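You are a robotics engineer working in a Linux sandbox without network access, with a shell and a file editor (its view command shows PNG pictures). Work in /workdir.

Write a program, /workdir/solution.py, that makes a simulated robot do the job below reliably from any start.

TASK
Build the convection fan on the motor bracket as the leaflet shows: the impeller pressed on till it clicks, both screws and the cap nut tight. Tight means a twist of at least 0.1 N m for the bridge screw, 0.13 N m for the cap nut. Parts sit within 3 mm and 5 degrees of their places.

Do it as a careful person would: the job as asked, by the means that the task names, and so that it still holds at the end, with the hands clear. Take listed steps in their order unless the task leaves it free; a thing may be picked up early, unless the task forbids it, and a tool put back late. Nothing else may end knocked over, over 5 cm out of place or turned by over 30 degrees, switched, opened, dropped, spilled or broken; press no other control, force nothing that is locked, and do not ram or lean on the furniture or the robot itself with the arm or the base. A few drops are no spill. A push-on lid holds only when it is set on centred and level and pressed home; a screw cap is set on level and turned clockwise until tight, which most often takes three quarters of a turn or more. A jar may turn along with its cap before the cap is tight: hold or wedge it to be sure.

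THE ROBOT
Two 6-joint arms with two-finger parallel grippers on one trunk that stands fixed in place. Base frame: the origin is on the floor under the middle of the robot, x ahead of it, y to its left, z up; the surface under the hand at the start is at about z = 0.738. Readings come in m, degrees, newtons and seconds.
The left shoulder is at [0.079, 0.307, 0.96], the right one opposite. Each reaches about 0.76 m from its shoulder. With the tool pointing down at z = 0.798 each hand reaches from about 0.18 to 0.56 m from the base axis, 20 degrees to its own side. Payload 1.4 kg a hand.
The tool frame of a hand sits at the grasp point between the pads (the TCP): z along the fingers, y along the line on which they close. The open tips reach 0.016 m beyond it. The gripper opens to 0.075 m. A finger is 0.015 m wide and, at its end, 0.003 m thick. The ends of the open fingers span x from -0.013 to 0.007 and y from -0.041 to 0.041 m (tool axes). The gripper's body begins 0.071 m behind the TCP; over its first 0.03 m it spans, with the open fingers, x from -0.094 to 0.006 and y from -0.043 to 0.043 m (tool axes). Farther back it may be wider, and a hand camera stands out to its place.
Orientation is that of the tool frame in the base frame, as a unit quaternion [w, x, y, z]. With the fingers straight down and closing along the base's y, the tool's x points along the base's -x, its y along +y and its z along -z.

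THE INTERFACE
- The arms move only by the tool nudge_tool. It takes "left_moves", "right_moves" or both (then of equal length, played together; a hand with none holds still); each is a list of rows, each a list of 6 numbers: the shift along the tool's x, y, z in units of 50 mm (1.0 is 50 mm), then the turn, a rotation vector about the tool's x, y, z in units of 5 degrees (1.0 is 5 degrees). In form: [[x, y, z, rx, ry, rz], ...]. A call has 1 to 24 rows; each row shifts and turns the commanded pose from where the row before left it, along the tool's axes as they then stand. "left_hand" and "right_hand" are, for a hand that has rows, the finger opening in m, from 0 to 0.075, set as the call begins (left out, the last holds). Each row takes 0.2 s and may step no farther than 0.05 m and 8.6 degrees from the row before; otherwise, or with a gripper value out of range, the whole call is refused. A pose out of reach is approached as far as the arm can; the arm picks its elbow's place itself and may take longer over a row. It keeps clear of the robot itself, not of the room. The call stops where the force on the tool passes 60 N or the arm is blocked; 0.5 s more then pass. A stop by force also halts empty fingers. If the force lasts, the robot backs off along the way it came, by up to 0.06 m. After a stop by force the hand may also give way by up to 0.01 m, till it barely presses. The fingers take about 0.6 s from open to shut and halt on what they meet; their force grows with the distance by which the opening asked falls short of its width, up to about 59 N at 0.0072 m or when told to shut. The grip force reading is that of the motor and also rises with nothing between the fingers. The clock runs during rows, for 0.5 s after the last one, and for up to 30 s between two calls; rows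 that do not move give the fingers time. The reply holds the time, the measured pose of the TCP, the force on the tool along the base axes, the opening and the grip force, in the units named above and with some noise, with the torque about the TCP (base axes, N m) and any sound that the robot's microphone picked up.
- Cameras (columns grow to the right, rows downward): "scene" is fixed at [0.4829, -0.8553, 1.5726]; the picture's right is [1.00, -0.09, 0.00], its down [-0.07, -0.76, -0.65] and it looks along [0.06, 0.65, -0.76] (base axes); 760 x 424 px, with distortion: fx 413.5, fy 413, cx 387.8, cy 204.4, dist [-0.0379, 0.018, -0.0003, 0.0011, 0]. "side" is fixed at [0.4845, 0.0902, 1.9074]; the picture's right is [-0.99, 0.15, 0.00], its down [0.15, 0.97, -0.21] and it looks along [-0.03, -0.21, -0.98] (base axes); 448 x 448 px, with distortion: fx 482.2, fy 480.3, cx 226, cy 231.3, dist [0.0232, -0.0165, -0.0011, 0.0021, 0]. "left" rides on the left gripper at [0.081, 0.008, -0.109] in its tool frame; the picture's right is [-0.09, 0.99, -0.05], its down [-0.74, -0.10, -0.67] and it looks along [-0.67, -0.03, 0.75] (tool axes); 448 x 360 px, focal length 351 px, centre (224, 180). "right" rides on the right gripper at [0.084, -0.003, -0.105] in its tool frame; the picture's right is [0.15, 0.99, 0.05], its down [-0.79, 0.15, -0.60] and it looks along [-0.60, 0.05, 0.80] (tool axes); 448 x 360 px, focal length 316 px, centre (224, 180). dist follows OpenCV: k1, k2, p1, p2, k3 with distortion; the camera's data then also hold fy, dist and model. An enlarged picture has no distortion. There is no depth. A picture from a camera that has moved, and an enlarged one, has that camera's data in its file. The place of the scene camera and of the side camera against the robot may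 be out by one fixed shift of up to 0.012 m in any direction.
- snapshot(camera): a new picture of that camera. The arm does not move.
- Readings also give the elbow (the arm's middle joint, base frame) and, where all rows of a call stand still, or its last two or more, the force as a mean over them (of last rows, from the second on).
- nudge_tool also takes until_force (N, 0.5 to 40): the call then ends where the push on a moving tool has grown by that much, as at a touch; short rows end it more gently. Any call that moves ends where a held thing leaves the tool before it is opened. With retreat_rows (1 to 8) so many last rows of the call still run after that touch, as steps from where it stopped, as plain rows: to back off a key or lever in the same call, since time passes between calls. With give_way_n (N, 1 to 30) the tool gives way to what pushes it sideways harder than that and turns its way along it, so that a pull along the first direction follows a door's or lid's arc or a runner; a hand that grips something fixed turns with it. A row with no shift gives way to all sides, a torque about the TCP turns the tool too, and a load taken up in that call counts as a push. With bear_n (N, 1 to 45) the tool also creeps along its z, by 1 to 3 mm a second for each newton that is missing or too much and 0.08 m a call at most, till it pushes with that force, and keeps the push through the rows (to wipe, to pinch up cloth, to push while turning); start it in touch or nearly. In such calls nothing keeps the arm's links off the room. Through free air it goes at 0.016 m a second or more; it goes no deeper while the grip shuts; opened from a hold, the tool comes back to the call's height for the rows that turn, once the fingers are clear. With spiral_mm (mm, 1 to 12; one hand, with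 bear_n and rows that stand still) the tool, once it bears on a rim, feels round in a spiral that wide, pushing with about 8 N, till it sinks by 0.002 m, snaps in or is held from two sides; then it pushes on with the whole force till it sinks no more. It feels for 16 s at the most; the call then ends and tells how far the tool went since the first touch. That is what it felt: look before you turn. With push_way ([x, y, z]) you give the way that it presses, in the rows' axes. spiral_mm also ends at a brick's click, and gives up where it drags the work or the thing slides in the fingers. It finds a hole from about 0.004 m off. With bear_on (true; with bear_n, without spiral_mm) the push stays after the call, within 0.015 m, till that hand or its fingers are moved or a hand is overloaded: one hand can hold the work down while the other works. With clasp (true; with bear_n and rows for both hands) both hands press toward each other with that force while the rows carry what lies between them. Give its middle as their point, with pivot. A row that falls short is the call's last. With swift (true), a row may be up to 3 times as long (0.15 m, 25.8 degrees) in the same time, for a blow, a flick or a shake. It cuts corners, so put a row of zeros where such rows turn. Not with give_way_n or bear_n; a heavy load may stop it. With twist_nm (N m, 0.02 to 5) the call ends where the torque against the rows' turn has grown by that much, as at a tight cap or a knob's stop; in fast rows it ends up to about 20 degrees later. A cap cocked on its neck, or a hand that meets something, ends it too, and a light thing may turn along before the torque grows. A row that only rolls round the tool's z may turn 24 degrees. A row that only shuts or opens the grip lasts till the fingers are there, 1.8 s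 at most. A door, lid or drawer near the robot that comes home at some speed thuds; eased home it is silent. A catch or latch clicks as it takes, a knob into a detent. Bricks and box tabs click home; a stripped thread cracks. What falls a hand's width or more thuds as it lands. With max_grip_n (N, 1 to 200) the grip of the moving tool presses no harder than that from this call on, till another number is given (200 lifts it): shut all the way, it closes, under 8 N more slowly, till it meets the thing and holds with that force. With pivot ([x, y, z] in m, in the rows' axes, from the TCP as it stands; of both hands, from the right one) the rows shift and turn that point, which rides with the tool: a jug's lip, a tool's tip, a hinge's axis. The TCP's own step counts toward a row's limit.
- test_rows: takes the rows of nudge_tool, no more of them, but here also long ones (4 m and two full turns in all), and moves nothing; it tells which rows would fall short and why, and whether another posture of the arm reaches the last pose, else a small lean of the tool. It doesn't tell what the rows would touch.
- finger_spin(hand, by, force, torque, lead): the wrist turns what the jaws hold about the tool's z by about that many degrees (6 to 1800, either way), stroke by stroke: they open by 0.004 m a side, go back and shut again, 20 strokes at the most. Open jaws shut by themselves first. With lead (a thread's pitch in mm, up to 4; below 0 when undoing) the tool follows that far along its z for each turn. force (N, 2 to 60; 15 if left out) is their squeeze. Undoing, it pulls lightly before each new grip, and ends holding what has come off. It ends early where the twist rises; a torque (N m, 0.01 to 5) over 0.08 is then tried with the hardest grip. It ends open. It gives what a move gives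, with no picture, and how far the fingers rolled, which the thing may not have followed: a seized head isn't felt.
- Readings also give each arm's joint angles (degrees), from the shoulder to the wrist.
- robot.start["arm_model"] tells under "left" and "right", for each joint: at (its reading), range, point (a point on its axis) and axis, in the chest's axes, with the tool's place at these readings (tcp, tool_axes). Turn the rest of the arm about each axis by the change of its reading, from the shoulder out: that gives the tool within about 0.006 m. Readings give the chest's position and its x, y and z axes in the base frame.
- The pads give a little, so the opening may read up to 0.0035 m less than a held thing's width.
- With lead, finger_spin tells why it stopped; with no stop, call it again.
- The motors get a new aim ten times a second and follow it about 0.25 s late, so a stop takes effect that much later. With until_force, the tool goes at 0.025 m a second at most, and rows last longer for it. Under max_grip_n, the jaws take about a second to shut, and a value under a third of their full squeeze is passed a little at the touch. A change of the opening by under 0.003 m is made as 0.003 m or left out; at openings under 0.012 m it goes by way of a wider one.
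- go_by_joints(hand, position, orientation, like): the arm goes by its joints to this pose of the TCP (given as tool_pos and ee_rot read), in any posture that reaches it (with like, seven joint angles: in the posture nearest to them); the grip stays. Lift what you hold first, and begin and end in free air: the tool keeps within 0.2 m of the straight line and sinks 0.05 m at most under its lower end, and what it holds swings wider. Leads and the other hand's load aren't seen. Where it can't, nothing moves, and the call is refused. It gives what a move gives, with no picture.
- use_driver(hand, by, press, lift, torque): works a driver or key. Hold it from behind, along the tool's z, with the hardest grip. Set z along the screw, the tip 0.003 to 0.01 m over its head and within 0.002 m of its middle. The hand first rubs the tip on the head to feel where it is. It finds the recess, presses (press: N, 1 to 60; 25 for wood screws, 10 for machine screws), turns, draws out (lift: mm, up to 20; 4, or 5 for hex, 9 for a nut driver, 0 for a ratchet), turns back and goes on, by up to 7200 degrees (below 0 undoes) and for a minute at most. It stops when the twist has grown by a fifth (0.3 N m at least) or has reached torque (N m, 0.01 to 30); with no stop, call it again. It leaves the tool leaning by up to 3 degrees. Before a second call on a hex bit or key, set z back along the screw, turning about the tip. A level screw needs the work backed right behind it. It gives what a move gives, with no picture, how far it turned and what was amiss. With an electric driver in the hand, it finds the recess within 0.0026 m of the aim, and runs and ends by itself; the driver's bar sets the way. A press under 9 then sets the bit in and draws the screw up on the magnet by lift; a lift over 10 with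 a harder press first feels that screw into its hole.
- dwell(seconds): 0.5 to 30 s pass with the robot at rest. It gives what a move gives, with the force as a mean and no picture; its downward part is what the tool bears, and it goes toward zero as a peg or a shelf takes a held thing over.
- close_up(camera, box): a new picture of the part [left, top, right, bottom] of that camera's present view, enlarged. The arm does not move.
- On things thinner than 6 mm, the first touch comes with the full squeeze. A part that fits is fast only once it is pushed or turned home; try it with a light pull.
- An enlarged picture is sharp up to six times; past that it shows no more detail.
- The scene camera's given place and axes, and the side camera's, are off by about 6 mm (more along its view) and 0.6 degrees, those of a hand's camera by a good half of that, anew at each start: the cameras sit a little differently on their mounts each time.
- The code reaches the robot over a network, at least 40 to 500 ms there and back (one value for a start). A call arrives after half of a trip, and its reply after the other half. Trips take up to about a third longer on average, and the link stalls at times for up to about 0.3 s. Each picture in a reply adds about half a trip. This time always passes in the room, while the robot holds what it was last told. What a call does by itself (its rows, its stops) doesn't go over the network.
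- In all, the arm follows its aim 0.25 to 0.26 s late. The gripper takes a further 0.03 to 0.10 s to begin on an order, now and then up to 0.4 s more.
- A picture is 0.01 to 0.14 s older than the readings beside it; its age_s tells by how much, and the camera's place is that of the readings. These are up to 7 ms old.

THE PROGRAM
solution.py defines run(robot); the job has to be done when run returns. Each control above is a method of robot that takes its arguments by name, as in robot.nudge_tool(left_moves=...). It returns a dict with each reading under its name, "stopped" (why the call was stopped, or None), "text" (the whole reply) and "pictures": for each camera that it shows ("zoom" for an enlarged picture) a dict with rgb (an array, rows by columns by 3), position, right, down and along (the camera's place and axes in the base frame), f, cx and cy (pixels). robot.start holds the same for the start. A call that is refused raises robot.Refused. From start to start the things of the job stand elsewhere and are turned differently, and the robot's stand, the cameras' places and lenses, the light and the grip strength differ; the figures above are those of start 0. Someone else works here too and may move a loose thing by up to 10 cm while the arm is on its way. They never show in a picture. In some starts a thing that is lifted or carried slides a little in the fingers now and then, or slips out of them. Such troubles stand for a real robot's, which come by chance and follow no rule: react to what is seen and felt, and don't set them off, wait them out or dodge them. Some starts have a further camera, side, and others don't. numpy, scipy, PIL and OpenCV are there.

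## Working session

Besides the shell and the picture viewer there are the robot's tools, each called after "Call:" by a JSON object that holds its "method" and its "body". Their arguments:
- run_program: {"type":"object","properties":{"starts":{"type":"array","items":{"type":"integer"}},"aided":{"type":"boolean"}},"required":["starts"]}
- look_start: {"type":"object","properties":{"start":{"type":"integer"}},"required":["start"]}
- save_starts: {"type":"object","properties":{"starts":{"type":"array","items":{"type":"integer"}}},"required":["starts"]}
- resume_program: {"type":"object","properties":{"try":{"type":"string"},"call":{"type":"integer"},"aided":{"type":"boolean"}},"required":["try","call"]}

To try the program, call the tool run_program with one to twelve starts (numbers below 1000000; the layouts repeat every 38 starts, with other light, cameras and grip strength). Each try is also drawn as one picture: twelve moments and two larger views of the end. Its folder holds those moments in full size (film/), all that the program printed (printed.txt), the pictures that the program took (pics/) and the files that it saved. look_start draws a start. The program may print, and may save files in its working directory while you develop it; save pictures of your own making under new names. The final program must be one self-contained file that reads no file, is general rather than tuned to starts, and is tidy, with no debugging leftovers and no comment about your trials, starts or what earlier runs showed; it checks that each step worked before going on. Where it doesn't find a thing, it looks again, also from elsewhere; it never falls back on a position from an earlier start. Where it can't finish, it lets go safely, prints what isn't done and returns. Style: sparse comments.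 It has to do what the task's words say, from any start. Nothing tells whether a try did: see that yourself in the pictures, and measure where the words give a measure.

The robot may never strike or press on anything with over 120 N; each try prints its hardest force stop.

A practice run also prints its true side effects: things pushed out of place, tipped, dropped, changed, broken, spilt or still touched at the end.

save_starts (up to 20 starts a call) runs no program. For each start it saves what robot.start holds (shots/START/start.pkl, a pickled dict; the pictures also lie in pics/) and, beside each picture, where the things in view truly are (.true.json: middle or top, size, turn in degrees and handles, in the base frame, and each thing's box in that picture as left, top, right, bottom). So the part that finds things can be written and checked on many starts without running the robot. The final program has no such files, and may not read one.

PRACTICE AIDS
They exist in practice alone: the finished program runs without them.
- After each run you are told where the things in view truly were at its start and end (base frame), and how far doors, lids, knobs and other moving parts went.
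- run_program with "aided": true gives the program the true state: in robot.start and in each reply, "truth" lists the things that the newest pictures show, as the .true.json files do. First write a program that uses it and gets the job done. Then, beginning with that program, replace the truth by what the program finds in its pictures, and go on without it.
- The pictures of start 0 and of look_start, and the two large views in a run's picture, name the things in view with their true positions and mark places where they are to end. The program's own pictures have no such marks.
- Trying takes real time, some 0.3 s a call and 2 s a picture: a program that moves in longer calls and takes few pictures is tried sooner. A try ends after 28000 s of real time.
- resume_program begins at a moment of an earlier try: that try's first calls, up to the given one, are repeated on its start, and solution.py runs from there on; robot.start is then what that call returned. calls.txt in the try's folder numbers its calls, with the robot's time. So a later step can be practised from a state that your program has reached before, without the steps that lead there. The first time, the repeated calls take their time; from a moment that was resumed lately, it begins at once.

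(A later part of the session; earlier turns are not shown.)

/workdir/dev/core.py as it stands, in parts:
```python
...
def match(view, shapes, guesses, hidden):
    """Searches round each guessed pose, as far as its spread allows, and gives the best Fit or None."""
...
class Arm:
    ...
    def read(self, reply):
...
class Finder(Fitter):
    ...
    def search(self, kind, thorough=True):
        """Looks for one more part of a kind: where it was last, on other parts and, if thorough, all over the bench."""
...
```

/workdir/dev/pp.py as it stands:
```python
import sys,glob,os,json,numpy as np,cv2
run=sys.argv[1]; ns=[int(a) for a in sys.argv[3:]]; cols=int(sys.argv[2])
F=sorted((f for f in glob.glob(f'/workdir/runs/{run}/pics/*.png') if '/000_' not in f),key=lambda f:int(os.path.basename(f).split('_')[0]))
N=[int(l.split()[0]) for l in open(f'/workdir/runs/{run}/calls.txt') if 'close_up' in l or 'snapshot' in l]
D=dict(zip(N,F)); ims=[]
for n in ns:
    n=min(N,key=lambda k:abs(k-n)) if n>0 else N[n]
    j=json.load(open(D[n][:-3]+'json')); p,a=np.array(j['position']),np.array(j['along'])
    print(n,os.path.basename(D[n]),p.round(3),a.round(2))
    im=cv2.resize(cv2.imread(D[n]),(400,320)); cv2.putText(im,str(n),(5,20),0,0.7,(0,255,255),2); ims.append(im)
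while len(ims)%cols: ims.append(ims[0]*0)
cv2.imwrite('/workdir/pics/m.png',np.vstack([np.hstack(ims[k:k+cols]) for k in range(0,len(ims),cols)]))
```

```bash
cd /workdir && cat dev/tq2.py; python3 dev/tq2.py 056 | cut -c1-330; grep -E "stroke|PUSH|MOUNT" runs/056_start107/log.txt | grep -A40 "MOUNT screw" | cut -c1-150 | sed -n 1,75p
```

```text
import re,sys,glob
rows=[]
for run in sys.argv[1:]:
  for f in sorted(glob.glob(f'/workdir/runs/{run}_start*/log.txt')):
    cur=None; y0=None
    for l in open(f):
        m=re.match(r'#\d+ seated .* T\(.*? y(-?\d+)',l)
        if 'MOUNT' in l:
            if cur: rows.append((f,cur))
            cur=[] if 'screw' in l else None; last=None; tot=0; prev=0
        elif m and cur is not None and not cur: last=int(m[1])
        elif cur is not None and ' stroke ' in l:
            m=re.search(r'stroke (\w+) (-?\d+) ([-\d.]+) \[.*?\] ([\d.]+) ([-\d.]+) T(?:\(.*? y(-?\d+))?',l)
            y=m[6] and int(m[6]); d=None if y is None or last is None else (last-y+40)%360-40; last=y
            cur.append((int(m[2]),d,float(m[5])))
    if cur: rows.append((f,cur))
out=[]
for f,c in rows:
    tot=sum(s if d is None else d for s,d,t in c)/360
    out.append((max(t for _,_,t in c[-3:]),f.split('/')[3],round(tot,2),sum(d is None for _,d,_ in c),' '.join(f'{d}:{t:.2f}' for _,d,t in c[-7:])))
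print(len(out))
for o in sorted(out)[:22]: print(*o)
print(sorted(o[2] for o in out if o[3]==0))
11
0.19 056_start107 5.51 0 12:0.04 3:0.10 3:0.12 3:0.13 2:0.19 51:0.15 0:0.14
0.2 056_start176 5.43 0 86:0.07 84:0.16 45:0.29 6:0.27 10:0.16 2:0.16 1:0.20
0.21 056_start214 5.42 0 85:0.07 85:0.14 84:0.18 60:0.27 0:0.20 0:0.17 0:0.21
0.22 056_start107 5.49 0 77:0.07 77:0.19 40:0.22 2:0.18 1:0.22 2:0.20 50:0.21
0.23 056_start176 5.41 0 76:0.07 76:0.19 47:0.31 5:0.18 28:0.19 0:0.23 0:0.18
0.24 056_start96 5.38 0 53:0.12 40:0.26 25:0.29 21:0.18 3:0.18 2:0.24 2:0.24
0.27 056_start96 5.4 0 111:0.04 98:0.13 67:0.19 10:0.21 1:0.24 1:0.25 1:0.27
0.37 056_start138 5.46 0 87:0.13 85:0.17 80:0.48 4:0.31 0:0.32 0:0.36 0:0.37
0.4 056_start138 5.4 0 68:0.11 66:0.18 64:0.44 1:0.40 0:0.39 0:0.37 0:0.40
0.62 056_start145 5.56 0 64:0.07 63:-0.01 62:0.17 61:0.15 60:0.25 61:0.20 49:0.62
0.64 056_start145 5.47 0 96:0.11 85:0.15 83:0.36 50:0.63 0:0.59 0:0.64 0:0.07
[5.38, 5.4, 5.4, 5.41, 5.42, 5.43, 5.46, 5.47, 5.49, 5.51, 5.56]
#556 MOUNT screw right short 0.0 q [ 35.46  15.82  51.43 -29.7  -16.57 -17.2 ]
#591 stroke True 108 0.3 [1.51 0.97 2.28] 9.5 0.06 T(-26,0,56 y-43 t0) -57.0 [([359, -19, 772], 134.0, 0)]
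#595 stroke True 109 0.6 [1.4  2.24 1.4 ] 9.5 0.05 T(-26,0,56 y-161 t0) -57.0 [([359, -19, 772], 134.0, 0)]
#600 stroke True 108 0.9 [2.01 2.3  2.26] 9.5 0.07 T(-26,0,56 y82 t0) -57.0 [([359, -19, 772], 134.0, 0)]
#605 stroke True 108 1.2 [1.47 2.52 1.43] 9.4 0.06 T(-26,0,55 y-34 t0) -57.0 [([359, -19, 772], 134.0, 0)]
#610 stroke True 109 1.51 [1.4  2.43 1.31] 9.6 0.08 T(-26,0,55 y-152 t0) -57.0 [([359, -19, 772], 134.0, 0)]
#616 stroke True 108 1.81 [1.83 2.87 2.4 ] 9.4 0.05 T(-26,0,55 y91 t0) -57.0 [([359, -19, 772], 134.0, 0)]
#622 stroke True 108 2.11 [1.75 2.99 1.24] 9.5 0.07 T(-26,0,54 y-28 t0) -57.0 [([359, -19, 772], 134.0, 0)]
#628 stroke True 109 2.41 [1.98 3.23 1.34] 9.6 0.08 T(-26,0,54 y-146 t0) -57.0 [([359, -19, 772], 134.0, 0)]
#635 stroke True 108 2.71 [1.74 3.3  1.09] 9.4 0.06 T(-26,0,54 y95 t0) -57.0 [([359, -19, 772], 134.0, 0)]
#641 stroke True 108 3.01 [2.07 2.81 1.14] 9.5 0.02 T(-26,0,53 y-25 t0) -57.0 [([359, -19, 772], 134.0, 0)]
#647 stroke True 108 3.31 [1.46 2.37 1.44] 9.5 0.02 T(-26,0,53 y-142 t0) -57.0 [([359, -19, 772], 134.0, 0)]
#653 stroke True 108 3.61 [2.16 2.22 2.34] 9.5 0.06 T(-26,0,53 y100 t0) -57.0 [([359, -19, 772], 134.0, 0)]
#660 stroke True 108 3.91 [1.76 2.7  1.53] 9.6 0.05 T(-26,0,52 y-18 t0) -57.0 [([359, -19, 772], 134.0, 0)]
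#666 stroke True 108 4.22 [1.63 2.88 1.25] 9.5 0.07 T(-26,0,52 y-135 t0) -57.0 [([359, -19, 772], 134.0, 0)]
#672 stroke True 108 4.52 [1.68 0.86 2.22] 9.4 0.1 T(-26,0,52 y107 t0) -57.0 [([359, -19, 772], 134.0, 0)]
#678 stroke True 108 4.82 [2.02 1.82 1.57] 9.4 0.16 T(-26,0,52 y4 t0) -57.0 [([359, -19, 772], 134.0, 0)]
#685 stroke True 108 5.11 [1.95 3.   0.75] 9.4 0.11 T(-26,0,51 y-38 t0) -57.0 [([359, -19, 772], 134.0, 0)]
#690 stroke True 110 5.42 [2.51 3.64 1.68] 9.1 0.04 T(-26,0,51 y-50 t0) -57.0 [([359, -19, 772], 134.0, 0)]
#695 stroke True 108 5.72 [2.32 4.23 1.98] 9.2 0.1 T(-26,0,51 y-53 t0) -57.0 [([359, -19, 772], 134.0, 0)]
#700 stroke True 107 6.02 [2.22 2.87 2.51] 9.4 0.12 T(-26,0,51 y-56 t0) -57.0 [([359, -19, 772], 134.0, 0)]
#707 stroke True 108 6.32 [2.26 2.33 2.55] 9.4 0.13 T(-26,0,51 y-59 t0) -57.0 [([359, -19, 772], 134.0, 0)]
#707 PUSH 0
#712 stroke True 107 6.61 [2.08 2.47 1.88] 9.2 0.19 T(-26,0,51 y-61 t0) -57.0 [([359, -19, 772], 134.0, 0)]
#712 PUSH 6
#716 stroke True 108 6.91 [1.08 0.71 0.76] 9.2 0.15 T(-26,0,51 y-112 t0) -57.0 [([359, -19, 772], 134.0, 0)]
#716 PUSH 6
#721 stroke True 107 7.21 [2.   4.7  1.15] 9.1 0.14 T(-26,0,51 y-112 t0) -57.0 [([359, -19, 772], 134.0, 0)]
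#738 MOUNT screw left short 0.0 q [-48.84  16.77  51.31 -30.25  -2.68  -1.37]
#810 stroke True 73 0.2 [ 0.42  0.32 -0.05] 9.6 0.07 T(26,-0,56 y162 t0) -57.0 [([359, -19, 772], 134.0, 0)]
#815 stroke True 73 0.41 [ 0.46 -0.64  0.2 ] 9.5 0.03 T(26,-0,56 y85 t0) -57.0 [([359, -19, 772], 134.0, 0)]
#820 stroke True 73 0.61 [ 0.28 -1.56  0.26] 9.4 0.05 T(26,-0,56 y6 t0) -57.0 [([359, -19, 772], 134.0, 0)]
#824 stroke True 73 0.81 [ 0.27 -1.76 -0.11] 9.5 0.08 T(26,-0,56 y-74 t0) -57.0 [([359, -19, 772], 134.0, 0)]
#830 stroke True 73 1.02 [ 0.41 -0.98  0.13] 9.6 0.04 T(26,-0,56 y-152 t0) -57.0 [([359, -19, 772], 134.0, 0)]
#835 stroke True 73 1.22 [ 0.6  -1.4   0.06] 9.5 0.04 T(26,-0,55 y130 t0) -57.0 [([359, -19, 772], 134.0, 0)]
#839 stroke True 74 1.43 [ 0.36 -1.77  0.19] 9.4 0.01 T(26,-0,55 y52 t0) -57.0 [([359, -19, 772], 134.0, 0)]
#844 stroke True 73 1.63 [ 0.85 -1.12  0.09] 9.5 0.04 T(26,-0,55 y-26 t0) -57.0 [([359, -19, 772], 134.0, 0)]
#850 stroke True 74 1.83 [ 0.2  -1.72  0.12] 9.6 0.06 T(25,0,55 y-105 t0) -57.0 [([359, -19, 772], 134.0, 0)]
#854 stroke True 73 2.04 [ 0.55 -1.4   0.05] 9.5 0.04 T(25,0,54 y178 t0) -57.0 [([359, -19, 772], 134.0, 0)]
#858 stroke True 73 2.24 [ 0.38 -1.48  0.03] 9.4 0.04 T(25,0,54 y99 t0) -57.0 [([359, -19, 772], 134.0, 0)]
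#862 stroke True 74 2.44 [ 0.24 -1.78 -0.19] 9.5 0.06 T(25,0,54 y19 t0) -57.0 [([359, -19, 772], 134.0, 0)]
#867 stroke True 74 2.65 [ 0.2  -1.84  0.03] 9.5 0.02 T(25,0,54 y-60 t0) -57.0 [([359, -19, 772], 134.0, 0)]
#873 stroke True 74 2.85 [ 0.37 -1.56  0.31] 9.5 0.03 T(25,0,54 y-138 t0) -57.0 [([359, -19, 772], 134.0, 0)]
#877 stroke True 73 3.06 [ 0.72 -1.39 -0.16] 9.4 0.03 T(25,0,53 y144 t0) -57.0 [([359, -19, 772], 134.0, 0)]
#881 stroke True 73 3.26 [ 0.34 -1.31 -0.18] 9.5 0.03 T(25,0,53 y64 t0) -57.0 [([359, -19, 772], 134.0, 0)]
#888 stroke True 73 3.46 [ 0.76 -0.09  0.12] 9.6 0.05 T(25,0,53 y-13 t0) -57.0 [([359, -19, 772], 134.0, 0)]
#893 stroke True 74 3.67 [ 0.62 -0.72 -0.06] 9.4 0.06 T(25,0,53 y-90 t0) -57.0 [([359, -19, 772], 134.0, 0)]
#897 stroke True 73 3.87 [ 1.04 -0.45 -0.01] 9.5 0.02 T(25,0,53 y-170 t0) -57.0 [([359, -19, 772], 134.0, 0)]
#901 stroke True 74 4.08 [ 0.4  -1.75  0.03] 9.5 0.05 T(25,0,52 y110 t0) -57.0 [([359, -19, 772], 134.0, 0)]
#907 stroke True 73 4.28 [ 0.43 -1.45  0.2 ] 9.6 0.01 T(25,0,52 y32 t0) -57.0 [([359, -19, 772], 134.0, 0)]
#911 stroke True 73 4.49 [ 0.43 -1.16 -0.2 ] 9.5 0.05 T(25,0,52 y-47 t0) -57.0 [([359, -19, 772], 134.0, 0)]
#915 stroke True 73 4.69 [ 0.41 -1.49 -0.08] 9.4 0.07 T(25,0,52 y-124 t0) -57.0 [([359, -19, 772], 134.0, 0)]
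#920 stroke False 73 4.9 [ 0.34 -1.44 -0.28] 9.5 0.19 T(25,0,51 y159 t0) -57.0 [([359, -19, 772], 134.0, 0)]
#927 stroke False 72 5.1 [ 0.57 -0.39  0.41] 9.4 0.22 T(25,0,51 y119 t0) -57.0 [([359, -19, 772], 134.0, 0)]
#933 stroke False 73 5.3 [0.94 1.69 0.58] 9.4 0.18 T(25,0,51 y117 t0) -57.0 [([359, -19, 772], 134.0, 0)]
#933 PUSH 0
#938 stroke False 72 5.5 [1.06 1.03 0.54] 9.2 0.22 T(25,0,51 y116 t0) -57.0 [([359, -19, 772], 134.0, 0)]
#938 PUSH 6
#944 stroke False 72 5.7 [ 0.71  0.22 -0.41] 9.2 0.2 T(25,0,51 y114 t0) -57.0 [([359, -19, 772], 134.0, 0)]
#944 PUSH 6
#948 stroke False 74 5.91 [ 0.29  0.17 -1.36] 9.5 0.21 T(25,0,51 y64 t0) -57.0 [([359, -19, 772], 134.0, 0)]
```

```bash
cd /workdir && grep -E "FOUND screw|SEARCH screw" runs/056_start138/log.txt runs/056_start176/log.txt runs/055_start138/log.txt | cut -c1-200; grep -E "cand screw|confirm \w+ screw" runs/056_start214/log.txt | python3 -c "
import sys,re
for l in sys.stdin:
    v=[float(x) for x in re.search(r'\[(.*?)\]',l)[1].split()]
    if abs(v[0]-680)<45 and abs(v[1]-295)<45: print(l.rstrip())
"; ls runs/056_start214 | grep -v '^f0' | head -30; ls runs/056_start214/pics | head -5;  ls runs/056_start214/pics | wc -l
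```

```text
runs/056_start138/log.txt:#25 FOUND screw [457.96  81.48 742.29] 0.2 None [([460, 93, 749], 75.0, 76), ([690, 298, 749], 145.0, 76)]
runs/056_start138/log.txt:#34 FOUND screw [688.88 285.09 742.32] 0.2 None [([460, 93, 749], 75.0, 76), ([690, 298, 749], 145.0, 76)]
runs/056_start176/log.txt:#22 FOUND screw [469.91  85.62 743.37] 0.2 None [([459, 88, 749], 36.0, 76)]
runs/056_start176/log.txt:#61 FOUND screw [696.63 295.23 747.55] 0.2 None [([459, 88, 749], 36.0, 76), ([683, 297, 749], 46.0, 76)]
runs/056_start176/log.txt:#842 SEARCH screw [array([0.41, 0.18, 0.81])] False [([423, 231, 804], 18.0, 0), ([546, 85, 753], 164.0, 180)]
runs/056_start176/log.txt:#857 FOUND screw [549.97  83.88 749.48] -1.0 None [([423, 231, 804], 18.0, 0), ([546, 85, 753], 164.0, 180)]
runs/056_start176/log.txt:#912 SEARCH screw [array([0.43, 0.07, 0.75])] False [([423, 231, 804], 18.0, 0), ([424, 71, 749], 46.0, 76)]
runs/056_start176/log.txt:#915 FOUND screw [427.79  71.8  745.44] 0.2 None [([423, 231, 804], 18.0, 0), ([424, 71, 749], 46.0, 76)]
runs/055_start138/log.txt:#25 FOUND screw [457.97  81.41 742.28] 0.2 None [([460, 93, 749], 75.0, 76), ([690, 298, 749], 145.0, 76)]
runs/055_start138/log.txt:#34 FOUND screw [689.   285.03 742.33] 0.2 None [([460, 93, 749], 75.0, 76), ([690, 298, 749], 145.0, 76)]
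runs/055_start138/log.txt:#198 SEARCH screw [array([0.66, 0.29, 0.75])] False [([460, 93, 749], 75.0, 76), ([656, 292, 749], 137.0, 76)]
runs/055_start138/log.txt:#202 FOUND screw [657.19 290.87 744.57] 0.2 None [([460, 93, 749], 75.0, 76), ([656, 292, 749], 137.0, 76)]
runs/055_start138/log.txt:#217 SEARCH screw [array([0.66, 0.29, 0.74])] False [([460, 93, 749], 75.0, 76), ([656, 292, 749], 137.0, 76)]
runs/055_start138/log.txt:#226 FOUND screw [656.9  291.42 744.44] 0.2 None [([460, 93, 749], 75.0, 76), ([656, 292, 749], 137.0, 76)]
runs/055_start138/log.txt:#237 SEARCH screw [array([0.66, 0.29, 0.74])] False [([460, 93, 749], 75.0, 76), ([656, 292, 749], 137.0, 76)]
runs/055_start138/log.txt:#246 FOUND screw [657.   291.98 744.25] 0.2 None [([460, 93, 749], 75.0, 76), ([656, 292, 749], 137.0, 76)]
runs/055_start138/log.txt:#257 SEARCH screw [array([0.66, 0.29, 0.74])] False [([460, 93, 749], 75.0, 76), ([656, 292, 749], 137.0, 76)]
runs/055_start138/log.txt:#266 FOUND screw [657.54 291.85 744.41] 0.2 None [([460, 93, 749], 75.0, 76), ([656, 292, 749], 137.0, 76)]
runs/055_start138/log.txt:#277 SEARCH screw [array([0.66, 0.29, 0.74])] False [([460, 93, 749], 75.0, 76), ([656, 292, 749], 137.0, 76)]
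runs/055_start138/log.txt:#286 FOUND screw [656.89 291.53 744.36] 0.2 None [([460, 93, 749], 75.0, 76), ([656, 292, 749], 137.0, 76)]
runs/055_start138/log.txt:#297 SEARCH screw [array([0.66, 0.29, 0.74])] False [([460, 93, 749], 75.0, 76), ([656, 292, 749], 137.0, 76)]
runs/055_start138/log.txt:#306 FOUND screw [657.17 291.64 743.84] 0.2 None [([460, 93, 749], 75.0, 76), ([656, 292, 749], 137.0, 76)]
runs/055_start138/log.txt:#317 SEARCH screw [array([0.66, 0.29, 0.74])] False [([460, 93, 749], 75.0, 76), ([656, 292, 749], 137.0, 76)]
runs/055_start138/log.txt:#326 FOUND screw [656.91 291.89 743.75] 0.2 None [([460, 93, 749], 75.0, 76), ([656, 292, 749], 137.0, 76)]
runs/055_start138/log.txt:#337 SEARCH screw [array([0.66, 0.29, 0.74])] False [([460, 93, 749], 75.0, 76), ([656, 292, 749], 137.0, 76)]
runs/055_start138/log.txt:#346 FOUND screw [657.   291.64 743.6 ] 0.2 None [([460, 93, 749], 75.0, 76), ([656, 292, 749], 137.0, 76)]
#108 cand screw [682.25 294.78 746.33]
#109 confirm scene screw [686.02 293.13 746.14] 0.76 1.00 86 False 0.00 True
calls.txt
film
film.png
log.pkl
log.txt
pics
printed.txt
solution.py
state146.pkl
state167.pkl
state211.pkl
state224.pkl
state251.pkl
state262.pkl
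state363.pkl
state375.pkl
state389.pkl
state436.pkl
state446.pkl
state470.pkl
state479.pkl
state497.pkl
state541.pkl
state552.pkl
state573.pkl
state587.pkl
state611.pkl
state619.pkl
state640.pkl
state659.pkl
000_left.json
000_left.png
000_right.json
000_right.png
000_scene.json
614
```

```bash
cd /workdir && ls -t dev | head -40; ls runs/056_start214 | grep state | tr '\n' ' '; cat build.sh; grep -l "load_state" dev/*.py | head; cat dev/res.py 2>/dev/null
```

```text
lib056.py
lib.py
core.py
half.py
lib054.py
tq2.py
far.py
lib053.py
debug053.py
lib052.py
e19.py
pp.py
lib051.py
debug051.py
lib050.py
lib049.py
lib048.py
res.py
bed.py
slips.py
lib044.py
full.py
calls.py
debug.py
spun.py
early.py
lib041.py
det.py
map.py
tq.py
strokes.py
lib040.py
pecks.py
lib039.py
replay.py
st.py
sim.py
trace.py
tru.py
reach.py
state146.pkl state167.pkl state211.pkl state224.pkl state251.pkl state262.pkl state363.pkl state375.pkl state389.pkl state436.pkl state446.pkl state470.pkl state479.pkl state497.pkl state541.pkl state552.pkl state573.pkl state587.pkl state611.pkl state619.pkl state640.pkl state659.pkl state667.pkl state696.pkl state871.pkl state988.pkl #!/bin/bash
cd /workdir; cat src/*.py > dev/core.py; cat dev/core.py dev/debug.py > dev/lib.py
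if [ -n "$1" ]; then cat dev/lib.py "$@" > solution.py; else cp dev/core.py solution.py; fi
python3 -m py_compile solution.py
dev/debug.py
dev/debug051.py
dev/debug053.py
dev/e12.py
dev/e13.py
dev/e14.py
dev/e15.py
dev/e16.py
dev/e17.py
dev/far.py
def main(robot):
    global KEEP
    KEEP = False
    B = load_state('044_start43', 1224, robot)
    try: B.build(); say('DONE')
    except (Trouble, robot.Refused) as e: say('GAVE UP', e, _tb.format_exc()); print('GAVE UP', e)
    B.persist(B.finish)
```

```bash
cd /workdir && cat > /tmp/c1.py <<'E'
import re,glob,ast
import numpy as np
rows=[]
for f in sorted(glob.glob('/workdir/runs/0[45]*_start*/log.txt')):
    L=open(f).read().split('\n')
    truth={}
    for l in L:
        m=re.match(r'#(\d+) FOUND ([a-z ]+) \[.*?\] \S+ \S+ (\[.*\])',l)
        if m and int(m[1])<170:
            try: truth.setdefault(m[2],[]).extend(t[0] for t in ast.literal_eval(m[3]))
            except Exception: pass
    for l in L:
        if 'CHECKPOINT' in l: break
        m=re.match(r'#(\d+) confirm (\w+) ([a-z ]+) \[(.*?)\] ([\d.]+) ([\d.]+) (\d+) (\w+) ([\d.]+)',l)
        if m and m[3] in truth:
            p=np.array([float(x) for x in m[4].split()])
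            d=min(np.linalg.norm(p[:2]-np.array(t[:2])) for t in truth[m[3]])
            rows.append((m[3],m[2],float(m[5]),float(m[6]),m[8]=='True',d<22,f.split('/')[3],m[1],p.round()))
print(len(rows))
for kind in ['screw']:
  for toned in (True,False):
    for real in (True,False):
        s=[r[2] for r in rows if r[0]==kind and r[4]==toned and r[5]==real and r[3]>0.7]
        print(kind,'toned',toned,'real',real,np.histogram(s,[0,.4,.5,.55,.6,.65,.7,.75,.8,.9,1.01])[0])
for r in rows:
    if not r[4] and r[2]>0.68 and r[3]>0.7 and r[0]=='screw': print(r)
from collections import Counter
print(Counter((r[0],r[5]) for r in rows if not r[4] and 0.8>=r[2]>0.7 and r[3]>0.7))
E
python3 /tmp/c1.py; grep -n -A16 "^def colour" src/*.py
```

```text
1994
screw toned True real True [ 0  0  3  3  6 14 20 14  8  0]
screw toned True real False [172  38   6   2   1   2   2   2   3   0]
screw toned False real True [0 0 0 0 0 0 0 1 0 0]
screw toned False real False [87 14  2  0  0  1  0  0  0  0]
('screw', 'scene', 0.76, 1.0, False, np.True_, '056_start214', '109', array([686., 293., 746.]))
Counter({('bridge', np.False_): 1, ('rotor', np.True_): 1, ('screw', np.True_): 1})
src/g_world.py:35:def colour(view, kind, T, lax=True):
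src/g_world.py-36-    """How much of a part at T in a camera's frame shows the part's tones."""
src/g_world.py-37-    points, names = probes(kind, inv(T)[:3, 3])
src/g_world.py-38-    return tone_share(view, view.tones(lax), apply(view.frame.pose() @ T, points), names)
src/g_world.py-39-
src/g_world.py-40-
src/g_world.py-41-class Bench:
src/g_world.py-42-    """The cameras, the arms and the things, and the ways to measure where they are."""
src/g_world.py-43-
src/g_world.py-44-    def __init__(self, robot):
src/g_world.py-45-        self.robot, self.belief, self.things = robot, Belief(), []
src/g_world.py-46-        self.top = Frame(self.belief, None, pose(UP * 0.738), deviations(0, 8, 0.05, 0))
src/g_world.py-47-        self.arms = [Arm(robot, side, self.belief) for side in ('left', 'right')]
src/g_world.py-48-        self.arms[1].partner, self.arms[0].partner = self.arms
src/g_world.py-49-        self.lenses = robot.start['pictures']
src/g_world.py-50-        self.cameras = {arm.side: arm.camera for arm in self.arms}
src/g_world.py-51-        self.clutter = np.array(list(itertools.product(np.arange(0.5, 0.8, 0.01), np.arange(-0.7, 0.7, 0.01), [0.98])))
```

```bash
cd /workdir && python3 dev/pp.py 056_start214 3 62 109 108 185 873 960 2>&1 | tail -3
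```

```text
185 215_zoom.png [0.892 0.21  2.062] [-0.28 -0.15 -0.95]
873 934_zoom.png [0.383 0.029 0.844] [-0.31  0.88 -0.36]
960 1022_zoom.png [0.427 0.203 1.065] [-0.15 -0.24 -0.96]
```

View /workdir/pics/m.png

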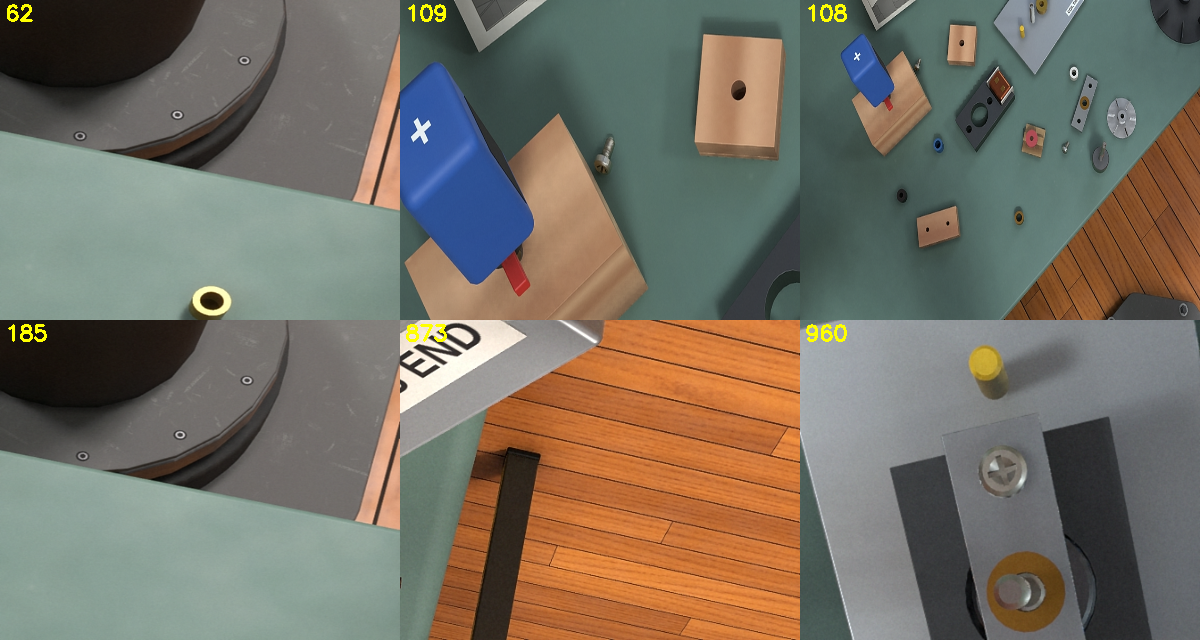

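```bash
cd /workdir && sed -n 1,40p src/g_world.py; sed -n 88,135p src/j_skills.py; grep -n -A25 "def load_state" dev/debug.py; grep -n -A6 "^class Lost" src/*.py
```

```text
# ---------------------------------------------------------------- the bench

CELL, CORNER = 4 * MM, np.array([0.16, -0.8])


def cells(points):
    return ((points[..., :2] - CORNER) / CELL).round().clip(0, [199, 399]).astype(np.int32)


def probes(kind, eye):
    """Some points of a part that show their tone to an eye in the part's frame, and those tones."""
    shapes, points, tones = DRAWINGS[kind], [], []
    for shape in shapes:
        if shape.solid and shape.tone:
            skin = shape.skin(2 * MM)
            inner = skin - np.clip(0.25 * (skin - skin.mean(0)), -3 * MM, 3 * MM)
            keep = ~covered(shapes, eye, skin, -0.03 * MM)
            for hole in shapes:
                if isinstance(hole, Round) and not hole.solid and hole.radius > 8 * MM and kind != 'rotor':
                    keep &= norm(skin - hole.centre - UP * hole.high, axis=1) > hole.radius
            points += list(inner[keep])
            tones += [shape.tone] * keep.sum()
    chosen = np.random.default_rng(0).permutation(len(points))[:48]
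    return np.array(points)[chosen], np.array(tones)[chosen]


def tone_share(view, tones, points, names):
    """The share of points, along the last but one axis, that show their tone."""
    u = view.pixels(apply(inv(view.frame.pose()), points))
    x, y = np.moveaxis(u.round().clip(0, view.size - 1).astype(int), -1, 0)
    names = np.broadcast_to(names, x.shape[-1])
    return sum(tones[name][y[..., names == name], x[..., names == name]].sum(-1) for name in set(names)) / len(names)


def colour(view, kind, T, lax=True):
    """How much of a part at T in a camera's frame shows the part's tones."""
    points, names = probes(kind, inv(T)[:3, 3])
    return tone_share(view, view.tones(lax), apply(view.frame.pose() @ T, points), names)


        arm.busy = False

    def look(self, arm, thing, doubt=None, turn=0, least=0.0):
        """Measures a thing, and its neighbours, with the arm's camera."""
        margin = 0 if doubt is None else 2.4 * doubt[0, 0] ** 0.5
        view = self.zoom(arm.side, thing.place(thing.middle), thing.size + 0.008 + margin)
        lying = thing.pose()[2, 2] < 0.5
        usual = {'screw': 0.33 - 0.09 * (lying and thing.parent is not self.top), 'nut': 0.45 - 0.13 * lying}
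        found = self.measure(view, thing, doubt, max(least, usual.get(thing.kind, 0.45)), turn)
        if found:
            self.measure_others(view, thing.place(), thing.size + 0.02, thing)
        return found

    def peer(self, point):
        """Brings a free hand's camera close over a point, from an open side that it has not tried yet. Gives that arm."""
        options, arms = [], [arm for arm in self.arms if not (arm.held or arm.partner.held or arm.busy)]
        clutter = cKDTree(np.vstack([self.clutter, [9, 9, 9]]))
        for arm, tilt, roll, lean, distance in itertools.product(
                arms, (-0.3, 0, 0.25, 0.5, 0.75), (-1.6, -0.8, 0, 0.8, 1.6), (-0.45, 0, 0.45), (0.13, 0.2)):
            axes = hand_axes(bearing(point - arm.base), tilt, lean) @ rot(UP * roll)
            T = pose(point, axes) @ pose([0.4 * (distance - 0.05), 0, -distance])
            eye = apply(T, arm.mount[:3, 3])
            cost = (0.3 * awkwardness(arm.joints(T)) + 2 * angle_between(eye - point, UP) ** 2 + 5 * distance + 0.5 * arm.parked
                    + sum(3 * np.exp(-(norm(eye - other) / 0.08) ** 2) for other in self.eyes[-4:])
                    + 140 * np.maximum(0.012 - clutter.query(np.linspace(point, eye, 20))[0], 0).sum())
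            options.append((cost, arm, T, eye))
        spaces = {arm: Space(self, arm) for arm in arms}
        free = (option for option in sorted(options, key=lambda option: option[0])
                if option[0] < np.inf and spaces[option[1]].room(option[1].joints(option[2]), 0.075) > 0.02)
        for _, arm, T, eye in itertools.islice(free, 4):
            self.eyes.append(eye)
            with suppress(Blocked):
                self.travel(arm, T, 0.075)
                return arm
        return None

    def vantages(self, arm, point):
        """Arms to look at a point with: the given one where it stands, then from two more places."""
        return filter(None, itertools.chain([arm], map(self.peer, [point] * 2)))

    def examine(self, arm, thing, shift=6):
        """Makes sure of a loose thing that may have shifted by some millimetres."""
        doubt = thing.doubt(deviations(shift, 0, 0, 6), pivot=thing.middle)
        if not any(self.look(eye, thing, doubt, np.pi) for eye in self.vantages(arm, thing.place(thing.middle))):
            raise Lost(thing)
        del self.eyes[-1:]  # a side that has served may serve again

    def measure_others(self, view, point, radius, done, guide=None, arm=None):
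100:def load_state(run, n, robot):
101-    class U(_pk.Unpickler):
102-        def persistent_load(s, p): return robot if p == 'robot' else None if p == 'none' else SKINS[p[2:]] if p[0] == 's' else globals()[p[2:]] if p[0] == 'c' else DRAWINGS[p[2:]]
103-    _N[0] = n
104-    return U(open(f'/workdir/runs/{run}/state{n}.pkl', 'rb')).load()
105-def DBG(*a): pass
106-def tr(kind):
107-    return [(np.round(np.array(t['centre']) * 1000).astype(int).tolist(), t.get('yaw', 0), t.get('tilt', 0)) for t in TRUTH.get('now', []) if NAMES.get(t['name']) == kind]
108-CZ = {'rotor': 59.4, 'long spacer': 8, 'stator': 14.5, 'short spacer': 6, 'bush': 5.25, 'bridge': 4.5, 'screw': 8.2, 'disc': 6, 'collar': 6, 'impeller': 9, 'washer': 2, 'nut': 8}
109-def rel(thing):
110-    "true place of the thing's origin in the bracket's frame (if upright), its yaw and tilt"
111-    b = tr('bracket'); t = tr(thing.kind)
112-    if b: TRUTH['b'] = b
113-    b = TRUTH.get('b')
114-    if not b or not t: return 'T?'
115-    c, yaw, tilt = min(t, key=lambda e: norm(np.array(e[0]) * MM - thing.place(thing.middle)))
116-    p = rot(-UP * b[0][1] * DEG) @ (np.array(c) - b[0][0]) + [-16 * (thing.kind == 'stator'), 0, 29 - CZ.get(thing.kind, 29)]
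117-    return f'T({p[0]:.0f},{p[1]:.0f},{p[2]:.0f} y{yaw:.0f} t{tilt})'
118-LIMIT = 1e9
119-def CHECKPOINT(B, pending):
120-    if _time.time() - _T0 > LIMIT: raise SystemError('time limit')
121-    if not pending and _N[0] > TRUTH.get('saved', -9) + 3: save_state(B); TRUTH['saved'] = _N[0]
122-_T0 = _time.time()
123-
124-def audit(B, robot):
125-    for cam in B.fixed:
src/j_skills.py:10:class Lost(Trouble):
src/j_skills.py-11-    """A thing is not where it was thought to be."""
src/j_skills.py-12-
src/j_skills.py-13-    def __init__(self, thing):
src/j_skills.py-14-        super().__init__(f'the {thing.kind} is not where it should be')
src/j_skills.py-15-        self.thing = thing
src/j_skills.py-16-
```

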